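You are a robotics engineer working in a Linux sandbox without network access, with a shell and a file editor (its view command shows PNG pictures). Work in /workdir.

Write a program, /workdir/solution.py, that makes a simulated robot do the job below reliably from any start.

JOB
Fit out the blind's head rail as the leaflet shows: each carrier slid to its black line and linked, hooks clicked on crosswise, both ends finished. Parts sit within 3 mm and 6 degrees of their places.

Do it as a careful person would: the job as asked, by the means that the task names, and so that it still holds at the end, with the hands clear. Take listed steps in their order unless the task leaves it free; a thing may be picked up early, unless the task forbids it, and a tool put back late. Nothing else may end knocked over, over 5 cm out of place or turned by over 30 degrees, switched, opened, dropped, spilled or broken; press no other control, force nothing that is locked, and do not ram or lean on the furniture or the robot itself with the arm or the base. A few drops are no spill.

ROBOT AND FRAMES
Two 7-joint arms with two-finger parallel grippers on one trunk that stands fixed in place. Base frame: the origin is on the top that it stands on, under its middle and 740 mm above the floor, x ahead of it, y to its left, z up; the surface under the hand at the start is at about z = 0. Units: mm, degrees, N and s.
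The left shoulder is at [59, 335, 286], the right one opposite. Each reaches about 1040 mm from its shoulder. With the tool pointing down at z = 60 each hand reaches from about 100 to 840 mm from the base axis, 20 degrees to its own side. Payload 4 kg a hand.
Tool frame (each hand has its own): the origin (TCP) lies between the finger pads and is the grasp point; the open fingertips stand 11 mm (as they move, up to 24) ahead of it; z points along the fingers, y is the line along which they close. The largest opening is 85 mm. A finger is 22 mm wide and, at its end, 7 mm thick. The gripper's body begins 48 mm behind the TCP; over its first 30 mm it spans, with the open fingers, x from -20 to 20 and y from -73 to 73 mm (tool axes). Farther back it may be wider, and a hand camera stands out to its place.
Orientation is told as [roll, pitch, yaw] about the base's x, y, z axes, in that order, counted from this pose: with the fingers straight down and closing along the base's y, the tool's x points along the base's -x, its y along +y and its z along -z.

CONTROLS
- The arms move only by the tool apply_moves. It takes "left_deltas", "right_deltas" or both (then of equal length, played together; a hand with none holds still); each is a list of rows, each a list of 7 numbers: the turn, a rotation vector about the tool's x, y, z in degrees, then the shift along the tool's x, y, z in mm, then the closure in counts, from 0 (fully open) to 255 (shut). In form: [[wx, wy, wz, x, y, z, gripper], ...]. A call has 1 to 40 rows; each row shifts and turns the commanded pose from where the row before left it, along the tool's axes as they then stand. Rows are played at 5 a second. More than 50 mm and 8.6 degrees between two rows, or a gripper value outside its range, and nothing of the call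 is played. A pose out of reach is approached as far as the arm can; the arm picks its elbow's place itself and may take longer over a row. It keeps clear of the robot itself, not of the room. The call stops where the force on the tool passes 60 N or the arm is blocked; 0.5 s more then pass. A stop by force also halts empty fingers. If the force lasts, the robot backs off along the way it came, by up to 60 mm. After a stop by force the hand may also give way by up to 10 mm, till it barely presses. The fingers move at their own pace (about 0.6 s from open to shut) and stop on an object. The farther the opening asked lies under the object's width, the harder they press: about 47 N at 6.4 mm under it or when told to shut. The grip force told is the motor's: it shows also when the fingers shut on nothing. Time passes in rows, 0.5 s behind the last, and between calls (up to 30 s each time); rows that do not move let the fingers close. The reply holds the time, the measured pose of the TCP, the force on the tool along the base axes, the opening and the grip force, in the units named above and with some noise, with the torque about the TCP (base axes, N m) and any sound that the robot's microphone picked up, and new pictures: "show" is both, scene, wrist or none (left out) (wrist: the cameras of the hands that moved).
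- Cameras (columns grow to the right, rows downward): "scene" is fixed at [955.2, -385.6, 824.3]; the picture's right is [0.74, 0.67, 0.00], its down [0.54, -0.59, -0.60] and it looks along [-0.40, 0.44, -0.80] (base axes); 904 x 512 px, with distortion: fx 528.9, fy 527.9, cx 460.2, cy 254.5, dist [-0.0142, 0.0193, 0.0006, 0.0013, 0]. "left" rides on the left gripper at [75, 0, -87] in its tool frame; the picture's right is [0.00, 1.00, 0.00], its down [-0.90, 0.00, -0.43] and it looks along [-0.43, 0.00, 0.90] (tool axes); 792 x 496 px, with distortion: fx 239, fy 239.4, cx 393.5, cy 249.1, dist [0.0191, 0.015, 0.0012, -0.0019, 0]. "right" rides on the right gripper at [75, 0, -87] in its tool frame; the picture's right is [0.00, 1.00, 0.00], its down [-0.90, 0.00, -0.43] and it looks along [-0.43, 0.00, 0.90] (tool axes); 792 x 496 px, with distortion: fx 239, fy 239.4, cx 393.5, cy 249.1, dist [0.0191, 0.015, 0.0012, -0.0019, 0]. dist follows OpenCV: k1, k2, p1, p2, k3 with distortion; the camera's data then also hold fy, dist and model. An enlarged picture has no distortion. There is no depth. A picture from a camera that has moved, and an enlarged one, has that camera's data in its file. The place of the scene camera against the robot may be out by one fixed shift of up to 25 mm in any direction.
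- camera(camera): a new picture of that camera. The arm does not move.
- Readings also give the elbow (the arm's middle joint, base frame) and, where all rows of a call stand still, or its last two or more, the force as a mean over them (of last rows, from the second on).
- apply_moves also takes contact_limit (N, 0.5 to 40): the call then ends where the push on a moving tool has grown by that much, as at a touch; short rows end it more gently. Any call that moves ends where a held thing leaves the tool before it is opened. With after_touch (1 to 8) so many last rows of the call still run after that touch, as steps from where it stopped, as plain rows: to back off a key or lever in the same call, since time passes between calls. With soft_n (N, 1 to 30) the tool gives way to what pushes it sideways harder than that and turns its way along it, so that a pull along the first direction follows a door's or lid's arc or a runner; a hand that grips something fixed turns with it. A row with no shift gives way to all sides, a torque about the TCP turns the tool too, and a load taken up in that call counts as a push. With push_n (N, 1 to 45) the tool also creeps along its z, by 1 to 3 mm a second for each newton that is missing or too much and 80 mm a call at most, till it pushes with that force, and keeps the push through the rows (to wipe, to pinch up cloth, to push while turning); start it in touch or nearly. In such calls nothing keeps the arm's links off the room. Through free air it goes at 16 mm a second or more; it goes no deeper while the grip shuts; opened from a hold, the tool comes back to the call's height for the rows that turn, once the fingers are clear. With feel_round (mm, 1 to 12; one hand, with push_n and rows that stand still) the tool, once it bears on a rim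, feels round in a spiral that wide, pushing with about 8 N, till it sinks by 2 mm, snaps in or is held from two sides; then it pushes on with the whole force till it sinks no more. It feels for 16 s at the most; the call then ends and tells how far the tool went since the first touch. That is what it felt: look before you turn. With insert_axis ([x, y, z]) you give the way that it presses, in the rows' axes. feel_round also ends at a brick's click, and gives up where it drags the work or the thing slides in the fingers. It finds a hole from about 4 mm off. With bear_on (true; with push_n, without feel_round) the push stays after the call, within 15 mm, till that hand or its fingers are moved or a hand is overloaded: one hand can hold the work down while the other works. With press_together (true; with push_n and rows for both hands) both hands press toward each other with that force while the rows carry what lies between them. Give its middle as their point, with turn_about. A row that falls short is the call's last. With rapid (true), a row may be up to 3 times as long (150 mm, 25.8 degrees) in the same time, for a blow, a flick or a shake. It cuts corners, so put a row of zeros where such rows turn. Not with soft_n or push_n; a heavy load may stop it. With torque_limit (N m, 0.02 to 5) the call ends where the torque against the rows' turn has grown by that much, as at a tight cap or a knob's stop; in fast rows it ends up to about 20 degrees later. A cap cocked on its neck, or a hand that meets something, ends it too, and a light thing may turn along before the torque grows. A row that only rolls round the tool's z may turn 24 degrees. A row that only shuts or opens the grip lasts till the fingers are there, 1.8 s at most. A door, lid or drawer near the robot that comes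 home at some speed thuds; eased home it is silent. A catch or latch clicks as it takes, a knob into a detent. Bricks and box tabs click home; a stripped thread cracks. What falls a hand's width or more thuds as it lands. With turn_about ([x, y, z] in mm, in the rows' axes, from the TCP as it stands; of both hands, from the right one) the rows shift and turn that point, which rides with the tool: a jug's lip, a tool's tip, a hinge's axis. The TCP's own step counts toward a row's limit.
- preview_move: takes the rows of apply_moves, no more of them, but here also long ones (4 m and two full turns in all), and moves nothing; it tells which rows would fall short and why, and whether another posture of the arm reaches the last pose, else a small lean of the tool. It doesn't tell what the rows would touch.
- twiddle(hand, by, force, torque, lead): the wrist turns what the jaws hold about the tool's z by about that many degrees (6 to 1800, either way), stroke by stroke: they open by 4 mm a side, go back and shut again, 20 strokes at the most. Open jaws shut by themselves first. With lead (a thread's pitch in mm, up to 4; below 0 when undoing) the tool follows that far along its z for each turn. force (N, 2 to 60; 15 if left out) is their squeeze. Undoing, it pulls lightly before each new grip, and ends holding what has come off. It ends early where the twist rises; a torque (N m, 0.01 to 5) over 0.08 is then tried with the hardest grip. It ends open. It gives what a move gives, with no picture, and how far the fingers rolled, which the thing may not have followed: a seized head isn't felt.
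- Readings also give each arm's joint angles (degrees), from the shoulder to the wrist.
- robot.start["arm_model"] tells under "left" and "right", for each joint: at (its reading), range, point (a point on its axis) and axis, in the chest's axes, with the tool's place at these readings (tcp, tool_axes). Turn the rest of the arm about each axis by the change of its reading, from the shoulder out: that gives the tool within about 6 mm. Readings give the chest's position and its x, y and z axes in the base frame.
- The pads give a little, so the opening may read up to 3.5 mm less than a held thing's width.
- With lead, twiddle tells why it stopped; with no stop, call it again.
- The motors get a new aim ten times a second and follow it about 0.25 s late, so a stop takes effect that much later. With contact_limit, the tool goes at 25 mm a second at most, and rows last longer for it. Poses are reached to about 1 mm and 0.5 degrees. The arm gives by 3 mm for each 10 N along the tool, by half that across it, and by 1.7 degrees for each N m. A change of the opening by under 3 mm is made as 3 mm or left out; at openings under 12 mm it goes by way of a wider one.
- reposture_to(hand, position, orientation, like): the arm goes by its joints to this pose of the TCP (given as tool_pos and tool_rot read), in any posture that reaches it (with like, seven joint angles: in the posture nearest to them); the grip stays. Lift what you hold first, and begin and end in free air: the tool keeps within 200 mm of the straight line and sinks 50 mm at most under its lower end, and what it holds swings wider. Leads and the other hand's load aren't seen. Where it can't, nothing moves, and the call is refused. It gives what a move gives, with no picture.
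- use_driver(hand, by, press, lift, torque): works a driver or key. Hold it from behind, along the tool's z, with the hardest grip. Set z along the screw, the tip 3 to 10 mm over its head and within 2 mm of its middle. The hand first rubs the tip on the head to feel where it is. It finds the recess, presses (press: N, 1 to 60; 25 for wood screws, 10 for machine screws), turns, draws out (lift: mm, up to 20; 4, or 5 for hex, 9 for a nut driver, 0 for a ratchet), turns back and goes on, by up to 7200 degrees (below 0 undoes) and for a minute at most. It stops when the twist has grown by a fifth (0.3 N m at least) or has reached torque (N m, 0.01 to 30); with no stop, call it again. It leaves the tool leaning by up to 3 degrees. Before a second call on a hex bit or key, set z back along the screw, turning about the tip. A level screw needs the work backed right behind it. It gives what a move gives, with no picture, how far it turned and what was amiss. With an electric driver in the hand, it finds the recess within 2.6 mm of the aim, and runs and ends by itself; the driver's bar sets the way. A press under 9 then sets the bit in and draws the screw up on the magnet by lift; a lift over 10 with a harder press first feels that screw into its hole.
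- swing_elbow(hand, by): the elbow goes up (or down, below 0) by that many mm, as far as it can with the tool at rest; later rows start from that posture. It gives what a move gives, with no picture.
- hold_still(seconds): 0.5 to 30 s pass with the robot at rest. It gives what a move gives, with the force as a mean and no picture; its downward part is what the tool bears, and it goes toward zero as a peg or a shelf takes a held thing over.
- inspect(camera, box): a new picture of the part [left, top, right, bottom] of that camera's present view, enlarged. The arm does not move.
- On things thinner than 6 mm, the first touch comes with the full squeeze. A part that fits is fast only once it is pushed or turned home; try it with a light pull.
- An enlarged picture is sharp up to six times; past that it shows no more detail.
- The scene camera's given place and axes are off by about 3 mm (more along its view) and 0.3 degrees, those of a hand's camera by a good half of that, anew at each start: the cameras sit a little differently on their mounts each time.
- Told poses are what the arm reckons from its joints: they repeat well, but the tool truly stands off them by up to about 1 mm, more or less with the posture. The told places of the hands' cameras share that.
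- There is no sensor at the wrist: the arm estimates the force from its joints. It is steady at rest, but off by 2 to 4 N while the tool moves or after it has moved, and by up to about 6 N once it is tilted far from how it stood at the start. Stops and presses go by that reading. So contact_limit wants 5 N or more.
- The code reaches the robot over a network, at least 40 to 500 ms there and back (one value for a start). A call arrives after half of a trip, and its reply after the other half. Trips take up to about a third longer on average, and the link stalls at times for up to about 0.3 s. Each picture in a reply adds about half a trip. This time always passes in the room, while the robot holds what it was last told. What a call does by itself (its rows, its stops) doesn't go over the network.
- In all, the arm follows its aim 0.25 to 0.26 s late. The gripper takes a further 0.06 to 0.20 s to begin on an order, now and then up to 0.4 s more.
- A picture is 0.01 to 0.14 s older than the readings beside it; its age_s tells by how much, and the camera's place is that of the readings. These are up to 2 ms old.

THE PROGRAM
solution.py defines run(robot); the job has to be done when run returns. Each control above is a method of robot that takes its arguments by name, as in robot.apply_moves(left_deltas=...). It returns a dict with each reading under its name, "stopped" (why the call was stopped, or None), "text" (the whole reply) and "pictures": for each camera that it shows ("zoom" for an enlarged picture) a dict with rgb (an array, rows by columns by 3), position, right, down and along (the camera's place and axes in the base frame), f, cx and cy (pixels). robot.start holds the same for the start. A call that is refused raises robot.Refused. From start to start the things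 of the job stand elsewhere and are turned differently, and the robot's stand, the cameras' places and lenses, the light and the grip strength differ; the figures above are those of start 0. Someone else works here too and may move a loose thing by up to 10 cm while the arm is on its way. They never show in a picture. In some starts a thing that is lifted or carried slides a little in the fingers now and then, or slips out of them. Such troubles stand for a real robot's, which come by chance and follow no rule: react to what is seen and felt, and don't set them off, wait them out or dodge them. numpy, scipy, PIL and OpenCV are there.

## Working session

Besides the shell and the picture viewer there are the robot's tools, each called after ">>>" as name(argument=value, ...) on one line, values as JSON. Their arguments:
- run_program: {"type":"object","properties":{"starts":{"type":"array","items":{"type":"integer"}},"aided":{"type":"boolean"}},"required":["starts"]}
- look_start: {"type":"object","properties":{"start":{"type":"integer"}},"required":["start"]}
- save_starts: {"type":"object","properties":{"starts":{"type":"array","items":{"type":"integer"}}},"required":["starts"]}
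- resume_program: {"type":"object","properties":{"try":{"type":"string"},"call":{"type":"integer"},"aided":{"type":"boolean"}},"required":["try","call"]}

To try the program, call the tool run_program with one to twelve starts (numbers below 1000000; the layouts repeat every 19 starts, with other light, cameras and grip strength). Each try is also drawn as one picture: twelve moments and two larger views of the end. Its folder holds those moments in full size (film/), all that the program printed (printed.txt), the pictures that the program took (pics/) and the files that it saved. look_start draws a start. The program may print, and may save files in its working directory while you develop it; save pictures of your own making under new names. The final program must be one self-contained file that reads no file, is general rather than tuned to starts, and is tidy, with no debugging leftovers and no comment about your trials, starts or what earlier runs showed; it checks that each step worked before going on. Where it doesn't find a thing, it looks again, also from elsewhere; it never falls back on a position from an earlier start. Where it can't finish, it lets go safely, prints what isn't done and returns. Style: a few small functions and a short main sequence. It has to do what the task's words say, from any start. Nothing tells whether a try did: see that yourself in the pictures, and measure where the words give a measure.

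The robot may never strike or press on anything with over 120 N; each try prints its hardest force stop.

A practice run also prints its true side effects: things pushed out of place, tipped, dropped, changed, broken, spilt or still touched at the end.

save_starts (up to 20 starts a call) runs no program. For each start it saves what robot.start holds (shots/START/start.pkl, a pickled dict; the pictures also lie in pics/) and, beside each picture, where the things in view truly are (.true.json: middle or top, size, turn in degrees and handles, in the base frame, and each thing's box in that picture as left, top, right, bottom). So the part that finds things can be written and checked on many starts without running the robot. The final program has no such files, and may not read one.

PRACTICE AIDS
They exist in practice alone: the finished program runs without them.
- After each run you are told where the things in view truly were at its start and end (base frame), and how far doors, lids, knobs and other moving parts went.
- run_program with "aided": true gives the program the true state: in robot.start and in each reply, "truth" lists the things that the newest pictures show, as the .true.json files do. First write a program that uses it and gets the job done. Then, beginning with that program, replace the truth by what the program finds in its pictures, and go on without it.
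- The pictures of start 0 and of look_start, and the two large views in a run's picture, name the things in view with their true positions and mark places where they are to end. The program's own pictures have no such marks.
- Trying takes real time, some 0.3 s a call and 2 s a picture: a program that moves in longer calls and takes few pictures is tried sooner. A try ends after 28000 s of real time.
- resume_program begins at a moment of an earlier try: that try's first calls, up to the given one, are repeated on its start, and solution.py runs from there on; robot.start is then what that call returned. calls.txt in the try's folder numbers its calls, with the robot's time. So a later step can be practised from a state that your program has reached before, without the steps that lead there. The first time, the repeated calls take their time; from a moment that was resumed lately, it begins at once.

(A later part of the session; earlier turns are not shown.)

```bash
cd /workdir; cat src/e_arm.py src/f_bench.py src/g_plan.py
```

```text
# ---------------------------------------------------------------- the arms

DOWN = pose(axes=np.diag([-1., 1, -1]))
OPENINGS, COUNTS = (0, 4.4, 15.2, 28.4, 45.2, 58.4, 72.4, 85.2), (255, 240, 210, 170, 120, 80, 40, 0)


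class Trouble(Exception):
    """A step did not work out."""


def require(condition, otherwise):
    if not condition:
        raise Trouble(otherwise)


def upright_tool(at, yaw=0.):
    return shift(*at) @ turn(yaw * Z) @ DOWN


class Arm:
    """One arm with its gripper and camera. T is the measured tool pose, aim the commanded one."""

    def __init__(self, robot, side):
        self.robot, self.side, self.sign, self.counts = robot, side, 1 if side == 'left' else -1, 0
        self.read(robot.start)
        self.aim = self.T
        self.lens = robot.start['pictures'][side]
        self.mount, self.correction = inv(self.T) @ camera_pose(self.lens), np.eye(4)
        model = robot.start['arm_model'][side]
        joints = np.array(model['point']) + robot.start['chest position']
        self.shoulder = joints[1]
        self.upper, self.fore = norm(joints[3] - joints[1]), norm(joints[5] - joints[3])
        self.length = norm(np.array(model['tcp']) - model['point'][5])

    def read(self, reply):
        axes = Rotation.from_euler('xyz', reply[self.side + '_tool_rot'], degrees=True).as_matrix()
        self.T = pose(reply[self.side + '_tool_pos'], axes) @ DOWN
        self.force, self.elbow = np.array(reply[self.side + '_contact_force']), reply[self.side + '_elbow']
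        self.width, self.joints = reply[self.side + '_width'], reply[self.side + '_joint angles']
        self.text = reply['text']

    def links(self, T):
        """Elbow and wrist, from the shoulder, for tool poses with the elbow up."""
        wrist = T[..., :3, 3] - self.length * T[..., :3, 2] - self.shoulder
        reach, ahead = norm(wrist)[..., None], unit(wrist)
        cos = np.clip((reach ** 2 + self.upper ** 2 - self.fore ** 2) / (2 * reach * self.upper), -1, 1)
        return self.upper * (cos * ahead + np.sqrt(1 - cos ** 2) * unit(Z - ahead * ahead[..., 2:])), wrist

    def posture(self, T):
        """The wrist's distance from the shoulder, its bend, and its twist (0 with the camera outward)."""
        elbow, wrist = self.links(T)
        x, y, z = np.moveaxis(np.einsum('...ij,...i->...j', T[..., :3, :3], unit(wrist - elbow)), -1, 0)
        return norm(wrist), np.degrees(np.arccos(np.clip(z, -1, 1))), np.degrees(np.arctan2(-y, x))

    def strain(self, T):
        """How near tool poses come to the arm's limits; infinite beyond them."""
        reach, bend, twist = self.posture(T)
        excess = np.maximum([(reach - 660) / 40, (420 - reach) / 60, (45 - bend) / 12, (bend - 95) / 12], 0)
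        allowed = (280 < reach) & (reach < 720) & (20 < bend) & (bend < 110) & (abs(twist) < 158)
        return np.where(allowed, (excess ** 2).sum(0) + (twist / 135) ** 4, np.inf)

    def route(self, goal, height):
        """Poses that lead up, round the shoulder at that height without overtwisting, and down to the goal."""
        ends, way = [], []
        for T in (self.aim, goal):
            T = shift(z=max(height - T[2, 3], 0)) @ T
            x, y, z = T[:3, 3] - self.shoulder
            ends.append(np.r_[np.arctan2(y, x), np.hypot(x, y), z, self.posture(T)[2], T[:3, 2]])
        ends[0][3] += 360 * round((self.sign * self.joints[6] - ends[0][3]) / 360)
        for share in np.linspace(0, 1, 7):
            bearing, radius, z, twist, *axis = ends[0] + share * (ends[1] - ends[0])
            axis = unit(axis - Z * np.sin(share * np.pi) * norm(ends[1][4:] - ends[0][4:]))
            x = unit(np.cross(Y, axis))
            T = pose(self.shoulder + [radius * np.cos(bearing), radius * np.sin(bearing), z], np.c_[x, np.cross(axis, x), axis])
            wrist = self.links(T)[1]
            T[:3, 3] += unit(wrist) * np.clip(norm(wrist), 280, 722) - wrist
            way.append(T @ turn((twist - self.posture(T)[2]) * Z))
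        return way + [goal]

    def rows(self, way, step=45.):
        """Rows that lead from the commanded pose through the poses of a way, and then stand still."""
        rows, last = [], self.aim
        for goal in way:
            count = int(np.ceil(max(norm((goal - last)[:3, 3]) / step, norm(turn_between(last, goal)) / 8.4) - 1e-4))
            stages = [last] + [blend(last, goal, (i + 1) / count) for i in range(count)]
            rows += [[*map(float, np.r_[turn_between(A, B), (inv(A) @ B)[:3, 3]]), self.counts]
                     for A, B in zip(stages, stages[1:])]
            last = goal
        return rows + [[0] * 6 + [self.counts]]

    def move(self, *way, step=45., **options):
        """Goes through the poses; returns why it was stopped, or None."""
        rows = self.rows(way, step)
        for i in range(0, len(rows), 40):
            reply = self.robot.apply_moves(**{self.side + '_deltas': rows[i:i + 40]}, **options)
            self.read(reply)
            if reply['stopped']:
                self.aim = self.T
                return reply['stopped']
        self.aim = blend(way[-1], self.T, .6)

    def set_fingers(self, opening):
        self.counts = int(round(np.interp(opening, OPENINGS, COUNTS)))
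        self.read(self.robot.apply_moves(**{self.side + '_deltas': self.rows([])}))

    def photo(self, points, zoom=6.):
        """An enlarged view that just holds the points."""
        p = moved(inv(self.T @ self.mount @ self.correction), np.reshape(points, (-1, 3)))
        uv = p[:, :2] / np.maximum(p[:, 2:], 1) * self.lens['f'] + [self.lens['cx'], self.lens['cy']]
        size = np.array(self.lens['rgb'].shape[1::-1], float)
        half = size / 2 * np.clip((np.ptp(uv, axis=0) / size).max(), 1 / zoom, .95)
        mid = np.clip((uv.min(0) + uv.max(0)) / 2, half, size - half)
        corners = [int(v) for v in np.r_[mid - half, mid + half]]
        picture = self.robot.inspect(camera=self.side, box=corners)['pictures']['zoom']
        self.T = camera_pose(picture) @ inv(self.mount)
        return View(picture, self.correction)

    def calibrate(self):
        """Finds where the camera truly sits, from a picture of the finger pads."""
        self.set_fingers(50)
        shape = pads(50.3)
        view = self.photo(moved(self.T, box(-11, 11, -36, 36, -25, 30)))
        view.pose = self.mount
        T, score = locate(shape, [shift(*(k * self.mount[:3, 2])) for k in range(-8, 9, 2)], [view], (6, 6, 0), .3, 9,
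                          reaches=(1.2, .7, .4, .3), slack=(5, 5, 5, .01, .01, .01))
        self.correction = inv(self.mount) @ inv(T) @ self.mount
        return score


# ---------------------------------------------------------------- what lies where

class Part:
    """A loose part: its kind, its pose and the arms that have seen it from close by."""

    def __init__(self, kind, T):
        self.kind, self.T, self.seen_by = kind, T, set()

    @property
    def middle(self):
        return moved(self.T, self.kind.shape.middle)


class Bench:
    """All that is known of the work place. fitted holds the pose in the rail of each step's part."""

    def __init__(self, robot):
        self.arms = [Arm(robot, side) for side in ('left', 'right')]
        self.busy, self.setbacks = self.arms[0], 0
        self.rail = self.leaflet = self.table = None
        self.boards, self.loose, self.fitted = [], [], {}

    def assembly(self, without=None):
        """The placed shapes of the rail and of the parts in it."""
        parts = [(SEATS[step][0].shape, self.rail @ T) for step, T in self.fitted.items() if step != without]
        return [(RAIL, self.rail)] + parts

    def others(self, part=None):
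        return [(p.kind.shape, p.T) for p in self.loose if p is not part]

    def resting(self, kind, point):
        """Poses of a part that lies at a point, on the table or a board, or on the rail if that is near."""
        on_rail = RAIL.distance(moved(inv(self.rail), [[*point[:2], 20]]))[0] < 20
        return [shift(*point[:2], z) @ T for z in (4, 22, 38)[:1 + 2 * on_rail] for T in kind.lying(15)]

    def take_stock(self, views):
        """Finds the table, the boards, the leaflet, the rail and the loose parts in views from above."""
        masks = {name: [c[name] for c in found] for found in [[colours(v) for v in views]] for name in found[0]}
        if self.leaflet is None:
            leaflet, score = find_leaflet(views, masks['plain'], masks['table'])
            require(score > .6, 'the leaflet was not found')
            self.leaflet, self.table = leaflet, find_table(views, masks['table'])
            self.boards = find_boards(views, masks['wood'], self.table)
        for view in views:
            view.blockers = [(LEAFLET, self.leaflet)]
        self.rail, score = find_rail(views, masks['white'], masks['table'])
        require(score > .35, 'the rail was not found')
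        known = self.assembly() + [(LEAFLET, self.leaflet)]
        free = [1 - np.max([silhouette(view, *thing, 3) for thing in known], 0) for view in views]
        self.loose = []
        for kind in (CARRIER, STOP, LINK, EYE, PLUG, HOOK):
            count = sum(k is kind and step not in self.fitted for step, (k, _) in enumerate(SEATS))
            self.find_parts(kind, count, views, masks[kind.colour], free)

    def find_parts(self, kind, count, views, masks, free):
        """Fits a kind's shape to the strongest spots of its colour; free marks the pixels still unexplained."""
        allowed = self.table > 0
        for _ in range(count + 4 * bool(count)):
            left = [mask * f for mask, f in zip(masks, free)]
            spots = [weight * allowed * cv2.GaussianBlur(chart(views, left, z), (0, 0), kind.shape.radius / 4 / CELL)
                     for z, weight in ((kind.shape.middle[2], 1), (48, .7))]
            point = np.r_[GRID.reshape(-1, 2)[np.max(spots, 0).argmax()], 10]
            if not count or np.max(spots) < .15:
                return
            central = sorted(zip(views, left), key=lambda pair: -norm(pair[0].project(point) - pair[0].rgb.shape[1::-1] * np.array(.5)))
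            near = {tuple(view.eye // 50): view.within(mask) for view, mask in central if view.shows(point[None], 10)[0]}
            near = sorted(near.values(), key=lambda view: norm(view.eye - point))[:3]
            T, score = identify(kind.shape, self.resting(kind, point), near, (14, 14, 6), 2., (4, 3, 2, 1.4), 5) if near else (0, 0)
            allowed &= norm(GRID - point[:2]) > 10
            if score > .3:
                self.loose.append(Part(kind, T))
                count -= 1
                for view, f in zip(views, free):
                    f *= 1 - silhouette(view, kind.shape, T, 3)

    def headroom(self, arm, tool, opening=60):
        """How far an arm with its tool at a pose stays from the leaflet, beyond what is needed."""
        elbow, wrist = arm.links(tool)
        bones = arm.shoulder + np.vstack([np.linspace(elbow / 4, elbow, 6), np.linspace(elbow, wrist, 6)])
        return min(gap(hand(opening), tool, LEAFLET, self.leaflet) - 8,
                   LEAFLET.distance(moved(inv(self.leaflet), bones)).min() - 60)

    def spots(self, part):
        """Free, level places to set a part down, each with its room, well spread and roomiest first."""
        points = np.insert(GRID[::8, ::8].reshape(-1, 2), 2, 4, axis=1)
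        room = np.minimum(self.table[::8, ::8].ravel() - 35, 110)
        for board in self.boards:
            sides = board.planes[abs(board.planes[:, 2]) < .1]
            edge = (points @ sides[:, :3].T + sides[:, 3]).max(1)
            room, points[:, 2] = np.minimum(room, abs(edge) + 15), np.where(edge < 0, BOARD + 4, points[:, 2])
        for shape, T in self.others(part) + [(RAIL, self.rail), (LANE, self.rail)]:
            room = np.minimum(room, shape.distance(moved(inv(T), points)))
        x, y, _ = moved(inv(self.leaflet), points).T
        room = np.minimum(room, np.maximum(x - 30, abs(y) - 260))
        room[np.min([norm(points - arm.shoulder * [1, 1, 0]) for arm in self.arms], 0) > 680] = 0
        spots = []
        while room.max() > part.kind.shape.radius + 20:
            spots.append((points[room.argmax()] - 4 * Z, room.max()))
            room[norm(points - spots[-1][0]) < 95] = 0
        return spots


# ---------------------------------------------------------------- choosing grips

SPARE = 9.
Grip = collections.namedtuple('Grip', 'T width cost')
Move = collections.namedtuple('Move', 'cost part arm grip goal final')


@functools.cache
def grips(kind):
    """The ways to hold a part, as tool poses in its axes; the first two are those that it is fitted with."""
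    found = []
    for rank, (axis, width, middle) in enumerate(kind.handles):
        places = [(0, kind.depth, 0)] * (rank == 0)
        for tilt, depth, aside in places + list(itertools.product(range(0, 360, 15), (2.5, 5, 9), (0, -6, 6))):
            z = turn(tilt * axis)[:3, :3] @ (X if axis[2] else -Z)
            T = pose(middle, np.c_[np.cross(axis, z), axis, z]) @ shift(aside, 0, depth - tip_length(width))
            if all(gap(hand(round(width + spare), False), T, kind.shape, np.eye(4)) > .7 for spare in (3, SPARE)):
                cost = .12 * rank + 2.5 / depth + abs(aside) / 25 if found else 0
                found += [Grip(T, width, cost), Grip(T @ turn(180 * Z), width, cost)]
    return found


@functools.cache
def extremes(kind):
    """The corners of the hand in the part's axes, for each grip."""
    return np.array([np.insert(moved(g.T, hand(round(g.width)).corners), 3, 1, axis=1) for g in grips(kind)])


def reach_costs(bench, kind, poses, floors):
    """For each arm, pose and grip: the cost of holding the part there, by posture and by room above the floor."""
    rows, which = np.unique((poses[:, 2] - np.outer(floors, (0, 0, 0, 1))).round(2), axis=0, return_inverse=True)
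    lowest = (extremes(kind) @ rows.T).min(1).T[which.ravel()]
    n, g = np.nonzero(lowest > 1.3)
    tools = np.float32(poses)[n] @ np.float32([grip.T for grip in grips(kind)])[g]
    costs = np.full((2, *lowest.shape), np.inf, np.float32)
    for cost, arm in zip(costs, bench.arms):
        cost[n, g] = .6 * arm.strain(tools) + 2 * (1 + tools[:, 2, 2]) ** 2 + .3 * np.maximum(3 - lowest[n, g], 0)
    return costs


def hand_gaps(things, tool, width):
    """How near the open hand comes to each thing on its way in to a tool pose."""
    shape = hand(round(width + SPARE))
    return np.array([min(gap(shape, tool @ shift(z=-back), *thing) for back in (0, 15, 30)) for thing in things])


def crowding(bench, arm, part, tool, width):
    """The cost of the hand's nearness to the other things at a tool pose."""
    things = bench.others(part) + bench.assembly() + [(board, shift(z=-1)) for board in bench.boards]
    least = min(hand_gaps(things, tool, width).min(), bench.headroom(arm, tool, round(width + SPARE)))
    return .4 * max(4 - least, 0) + (least < .8) * (12 - 4 * least)


def plan(bench, parts, goals=()):
    """The first move on the cheapest way of one of the parts to a goal, or without goals to a free place.

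    The way may lead over free places, where the part is taken anew, by either arm or by another grip."""
    kind, spots = parts[0].kind, bench.spots(parts[0] if len(parts) == 1 else None)
    lying, holds, first = kind.lying(30, kind.steady), grips(kind), len(parts) + len(goals)
    poses = np.array([p.T for p in parts] + list(goals) + [shift(*at) @ T for at, _ in spots for T in lying])
    near = np.mean([p.middle for p in parts], 0)
    tolls = np.r_[np.zeros(first), np.repeat([2.5 + norm(at - near) / 600 - room / 110 for at, room in spots], len(lying))]
    costs = reach_costs(bench, kind, poses, np.r_[np.zeros(first), np.repeat([at[2] for at, _ in spots], len(lying))])
    costs[:, len(parts):first, 2:] = np.inf
    for n, g in itertools.product(range(len(parts), first), (0, 1)):
        if kind in SLIDERS and (poses[n] @ holds[g].T)[:3, 0] @ bench.rail[:3, 0] > 0:
            costs[:, n, g] = np.inf
    whim = np.random.default_rng(bench.setbacks).random(len(holds)) * min(bench.setbacks, 3) / 2
    grip_costs = np.float32([g.cost for g in holds] + whim)
    switch = np.array([.8 * (arm is not bench.busy) for arm in bench.arms])
    ends = np.full(len(poses), np.inf, np.float32)
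    ends[len(parts):first] = 0
    if not len(goals):
        ends[first:] = tolls[first:] + 1.5 * (poses[first:, 2, 2] < .99)
    checked = set()
    while True:
        values = ends.copy()
        for _ in range(4 if len(goals) else 1):
            onward = (costs + values[:, None]).min(1) + grip_costs
            reached = values.copy()
            values[first:] = np.minimum(values, (costs + onward[:, None]).min((0, 2)) + tolls)[first:]
        totals = costs[:, :len(parts)] + onward[:, None] + switch[:, None, None]
        a, p, g = np.unravel_index(totals.argmin(), totals.shape)
        require(np.isfinite(totals.min()), f'no way was found to take the {kind.name}')
        n = (costs[a, :, g] + reached).argmin()
        b, h = np.unravel_index((costs[:, n] + onward).argmin(), onward.shape)
        new = {(a, p, g), (a, n, g), *[(b, n, h)] * (n >= first and len(goals) > 0)} - checked
        if not new:
            return Move(totals.min(), parts[p], bench.arms[a], holds[g], poses[n], n < first)
        checked |= new
        for a, n, g in new:
            arm, tool = bench.arms[a], poses[n] @ holds[g].T
            if len(parts) <= n < first:
                costs[a, n, g] += max(-bench.headroom(arm, tool, round(holds[g].width + SPARE)), 0)
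            else:
                costs[a, n, g] += crowding(bench, arm, parts[p], tool, holds[g].width)
```

```bash
cd /workdir; cat off.py t6.py x1.py; cat xlib.py | head -150; cat dev.py mont.py
```

```text
import os; os.environ['OPENBLAS_NUM_THREADS']='1'
import glob,sys
exec(''.join(open(f).read() for f in sorted(glob.glob('src/*.py'))))
from dev import *
np.set_printoptions(precision=2,suppress=True,linewidth=170)
def mkview(d):
    v=View.__new__(View); v.rgb=cv2.imdecode(d['jpg'],1); v.f=d['f']; v.centre=d['centre']; v.pose=d['pose']; v.blockers=[]; v.tensors={}; v.maps={}; v.d=d; v.focus=None
    return v
def load(s): return pickle.load(open(glob.glob(f'runs/*_start{s}/data.pkl')[-1],'rb'))
def truths(s): return json.load(open(glob.glob(f'shots/{s%19}/pics/*scene*.true.json')[0]))['things']
KINDS={k.name:k for k in (CARRIER,STOP,PLUG,LINK,HOOK,EYE)}
class Rb: pass
def bench_of(s,fresh=False):
    d=load(s); r=Rb(); r.start=d['start']; b=Bench(r); f=f'/tmp/bench{s}.pkl'
    if fresh or not os.path.exists(f):
        b.take_stock([mkview(x) for x in d['survey']])
        pickle.dump((b.rail,b.leaflet,b.table,[x.solids for x in b.boards],[(p.kind.name,p.T) for p in b.loose]),open(f,'wb'))
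    b.rail,b.leaflet,b.table,bs,ls=pickle.load(open(f,'rb')); b.boards=[Shape(x,step=4) for x in bs]; b.loose=[Part(KINDS[n],T) for n,T in ls]
    return b
def draw(b,extra=(),sc=.55):
    im=np.zeros((int(900*sc),int(1400*sc),3),np.uint8)
    px=lambda p: np.int32((np.asarray(p)[...,1::-1]+[700,0])*sc)
    t=cv2.resize(np.uint8(b.table>0),None,fx=CELL*sc,fy=CELL*sc); t=t[:im.shape[0]-int(50*sc),int(20*sc):int(20*sc)+im.shape[1]]; im[int(50*sc):int(50*sc)+t.shape[0]][t>0]=(40,80,40)
    def put(shape,T,c):
        for so in shape.solids: cv2.fillConvexPoly(im,cv2.convexHull(px(moved(T,so))),c)
    for x in b.boards: put(x,np.eye(4),(130,90,40))
    put(LEAFLET,b.leaflet,(150,150,150))
    for sh,T in b.assembly(): put(sh,T,(255,255,255))
    C=dict(beige=(240,220,150),red=(255,0,0),grey=(180,180,200),blue=(60,100,255),black=(0,0,0),yellow=(255,255,0))
    for p in b.loose: put(p.kind.shape,p.T,C[p.kind.colour])
    for at,room in extra: cv2.circle(im,tuple(map(int,px(at))),int(room*sc/3),(0,255,255))
    return im
from off import *
ims=[]
for s in map(int,sys.argv[2:]):
    t0=time.time(); b=bench_of(s,True)
    bad=[]
    for t in truths(s)[1:]:
        e=min(norm(p.middle-t['centre']) for p in b.loose if p.kind.name.split()[-1] in t['name'])
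        if e>7: bad.append((t['name'][-5:],round(e)))
    print(s,round(time.time()-t0),len(b.loose),moved(b.rail,[215,0,22])-truths(s)[0]['centre'],[np.sort(cv2.minAreaRect(np.float32(x.corners[:,:2]))[1]).round() for x in b.boards],bad)
    ims.append(cv2.resize(draw(b,b.spots(b.loose[0])),None,fx=.6,fy=.6,interpolation=cv2.INTER_AREA))
grid(ims,4,sys.argv[1])
def run(robot):
    arms=[Arm(robot,s) for s in('left','right')]; D={'survey':[],'start':robot.start}
    def dump(v,a): return dict(jpg=cv2.imencode('.png',v.rgb)[1],pose=v.pose,f=v.f,centre=v.centre,T=a.T,side=a.side,w=a.width,mount=a.mount)
    for a in arms: a.move(pose([*a.T[:2,3],335],a.T[:3,:3]))
    for a in arms: a.move(upright_tool([645,220*a.sign,335]))
    sc=[]
    for a in arms:
        sc.append(round(float(a.calibrate()),2)); a.set_fingers(85.2)
        for x in (645,360):
            a.move(upright_tool([x,220*a.sign,335]))
            for y0,y1 in ((80,560),(-330,50)):
                D['survey'].append(dump(a.photo(box(x-235,x+180,y0*a.sign,y1*a.sign,0,0)),a))
    print(sc)
    pickle.dump(D,open('data.pkl','wb'))


import pickle,time
np.set_printoptions(precision=2,suppress=True,linewidth=170)
def ov(view,items,name):
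    im=(255*(view.rgb/255.)**.7).astype(np.uint8)
    for shape,T in items:
        for u in view.edges(shape,T)[1]: cv2.circle(im,(int(u[0]*16),int(u[1]*16)),14,(0,255,255),-1,cv2.LINE_AA,4)
    cv2.imwrite(name+'.png',im[...,::-1])
def rel(A,B): return np.r_[(inv(A)@B)[:3,3],turn_between(A,B)]
def rep(a,tag,r=None):
    snd=[l for l in a.text.split('\n') if 'sound' in l.lower() or 'heard' in l.lower() or 'click' in l.lower()]
    print(tag,'F',a.force,'w',a.width,'err',rel(a.aim,a.T)[:3],r or '',snd or '')
def truth(robot,name): return [t for t in robot.start['truth'] if name in t['name']]
def pair(a,c,yaw=0,z=100,half=45):
    F=shift(c[0],c[1],0)@turn(yaw*Z); vs=[]
    for k in (1,-1):
        go(a,F@upright_tool([30,k*55,z]),z+(40 if k>0 else 0)); vs.append(a.photo(moved(F,box(-half,half,-half,half,20,21))))
    return vs
LEVEL=(20,20,2,.01,.01,10)
def both(a,shape,hold,rail,name,pts,rs=(20,20,5,.01,.01,.1)):
    v=a.photo(pts); v.blockers=[(pads(a.width),a.T)]
    T,s=fit(shape,a.T@hold,[v],slack=(3,.3,3,.5,5,.5)); v.blockers+=[(shape,T)]
    r2,s2=fit(RAIL,rail,[v],(5,3,2,1.2,.7,.4),slack=rs); v.blockers=v.blockers[:1]; ov(v,[(shape,T),(RAIL,r2)],name)
    print(name,'held',rel(a.T@hold,T),round(s,2),'rail',rel(rail,r2)[[0,1,2,5]],round(s2,2))
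    return inv(a.T)@T,r2
def lines(v,rail):
    xs,ys=np.meshgrid(np.arange(-10,440,.1),np.r_[np.arange(-17,-13,.5),np.arange(13,17,.5)])
    uv=v.project(moved(rail,np.dstack([xs,ys,xs*0+26]))).astype(np.float32)
    g=cv2.remap(v.rgb,uv,None,cv2.INTER_LINEAR).mean(2).mean(0); out=[]
    for l in LINES:
        m=abs(xs[0]-l)<7; q=g[m]
        if q.min()>0: dk=q<(np.median(q)+q.min())/2; out.append(xs[0][m][dk].mean())
    return np.array(out)
def arms_at(robot,start):
    now=robot.start; robot.start=pickle.load(open(f'/workdir/shots/{start}/start.pkl','rb'))
    A=[Arm(robot,s) for s in('left','right')]
    for a in A: a.read(now); a.aim=a.T; a.counts=int(round(np.interp(a.width,OPENINGS,COUNTS)))
    return A
def extra(a): return [l for l in a.text.split('\n') if not l.startswith(('left_','right_','chest','clock','left joints','right joints'))]

def go(a,T,h=140):
    r=a.move(*a.route(T,h)); e=a.links(a.T)[0]+a.shoulder
    print('   go',np.round(a.posture(T)),np.round(a.joints),'elbow drop',round(e[2]-a.elbow[2]),'err',round(norm((a.T-T)[:3,3]),1),r or '')
def settle(a,T):
    for i in range(5):
        a.move(T)
        if norm((a.T-T)[:3,3])<.5: break
    print('   settled',i+1,(a.T-T)[:3,3])
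def flip(a,T): return min((T,T@turn(180*Z)),key=a.strain)
import pickle,json,sys,time,glob
from PIL import Image
def overlay(view,items,gamma=.7,crop=None,scale=1,text=None):
    import cv2,numpy as np
    im=(255*(view.rgb/255.)**gamma).astype(np.uint8)
    if scale!=1: im=cv2.resize(im,None,fx=scale,fy=scale,interpolation=cv2.INTER_CUBIC)
    allp=[]
    for shape,T in items:
        p,uv,n,w=view.edges(shape,T); uv=(uv+.5)*scale-.5; allp.append(uv)
        for u in uv: cv2.circle(im,(int(u[0]*16),int(u[1]*16)),14,(0,255,255) ,-1,cv2.LINE_AA,4)
    if crop:
        c=(view.project(items[0][1][:3,:3]@items[0][0].middle+items[0][1][:3,3])*scale).astype(int); h=crop//2
        im=cv2.copyMakeBorder(im,crop,crop,crop,crop,0); c=np.clip(c,-h,np.array(im.shape[1::-1])-2*crop+h)+crop
        im=im[c[1]-h:c[1]+h,c[0]-h:c[0]+h].copy()
    if text: cv2.putText(im,text,(3,14),0,.45,(255,0,255),1,cv2.LINE_AA)
    return im
def grid(ims,cols,out='/tmp/a.png'):
    import numpy as np
    ims=list(ims)
    while len(ims)%cols: ims.append(ims[0]*0)
    Image.fromarray(np.vstack([np.hstack(ims[i:i+cols]) for i in range(0,len(ims),cols)])).save(out)
import sys
from PIL import Image
out,cols,sc=sys.argv[1],int(sys.argv[2]),float(sys.argv[3])
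ims=[Image.open(f).convert('RGB') for f in sys.argv[4:]]
W=max(i.width for i in ims);H=max(i.height for i in ims)
rows=(len(ims)+cols-1)//cols
m=Image.new('RGB',(W*cols,H*rows))
for k,i in enumerate(ims): m.paste(i,((k%cols)*W,(k//cols)*H))
if sc!=1: m=m.resize((int(m.width*sc),int(m.height*sc)),Image.LANCZOS)
m.save(out)
```

View /workdir/start0/pics/000_scene.png

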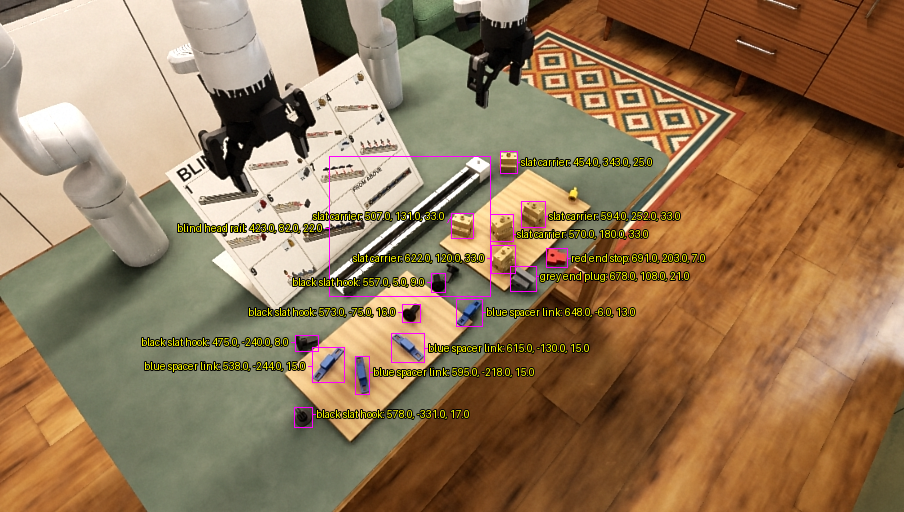

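```bash
cd /workdir; ls runs; ls runs/019* runs/018* | head -60; ls pics | head -30; ls /tmp/*.png | head -50
```

```text
002_start5
003_start5
004_start5
005_start5
006_start7
007_start5
008_start5
009_start19
009_start22
009_start26
009_start29
010_start5
011_start5
012_start5
013_start3
013_start5
014_start5
015_start5
016_start5
017_start5
018_start38
018_start45
019_start57
019_start58
019_start59
019_start60
019_start61
019_start62
019_start63
019_start64
019_start65
019_start66
020_start67
020_start68
020_start69
020_start70
020_start71
020_start72
020_start73
020_start74
020_start75
runs/018_start38:
calls.txt
data.pkl
film
film.png
pics
printed.txt
solution.py

runs/018_start45:
calls.txt
data.pkl
film
film.png
pics
printed.txt
solution.py

runs/019_start57:
calls.txt
data.pkl
film
film.png
pics
printed.txt
solution.py

runs/019_start58:
calls.txt
data.pkl
film
film.png
pics
printed.txt
solution.py

runs/019_start59:
calls.txt
data.pkl
film
film.png
pics
printed.txt
solution.py

runs/019_start60:
calls.txt
data.pkl
film
film.png
pics
printed.txt
solution.py

runs/019_start61:
calls.txt
data.pkl
film
film.png
pics
/tmp/a.png
/tmp/b.png
/tmp/m0.png
/tmp/m12.png
/tmp/m18.png
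/tmp/m6.png
```

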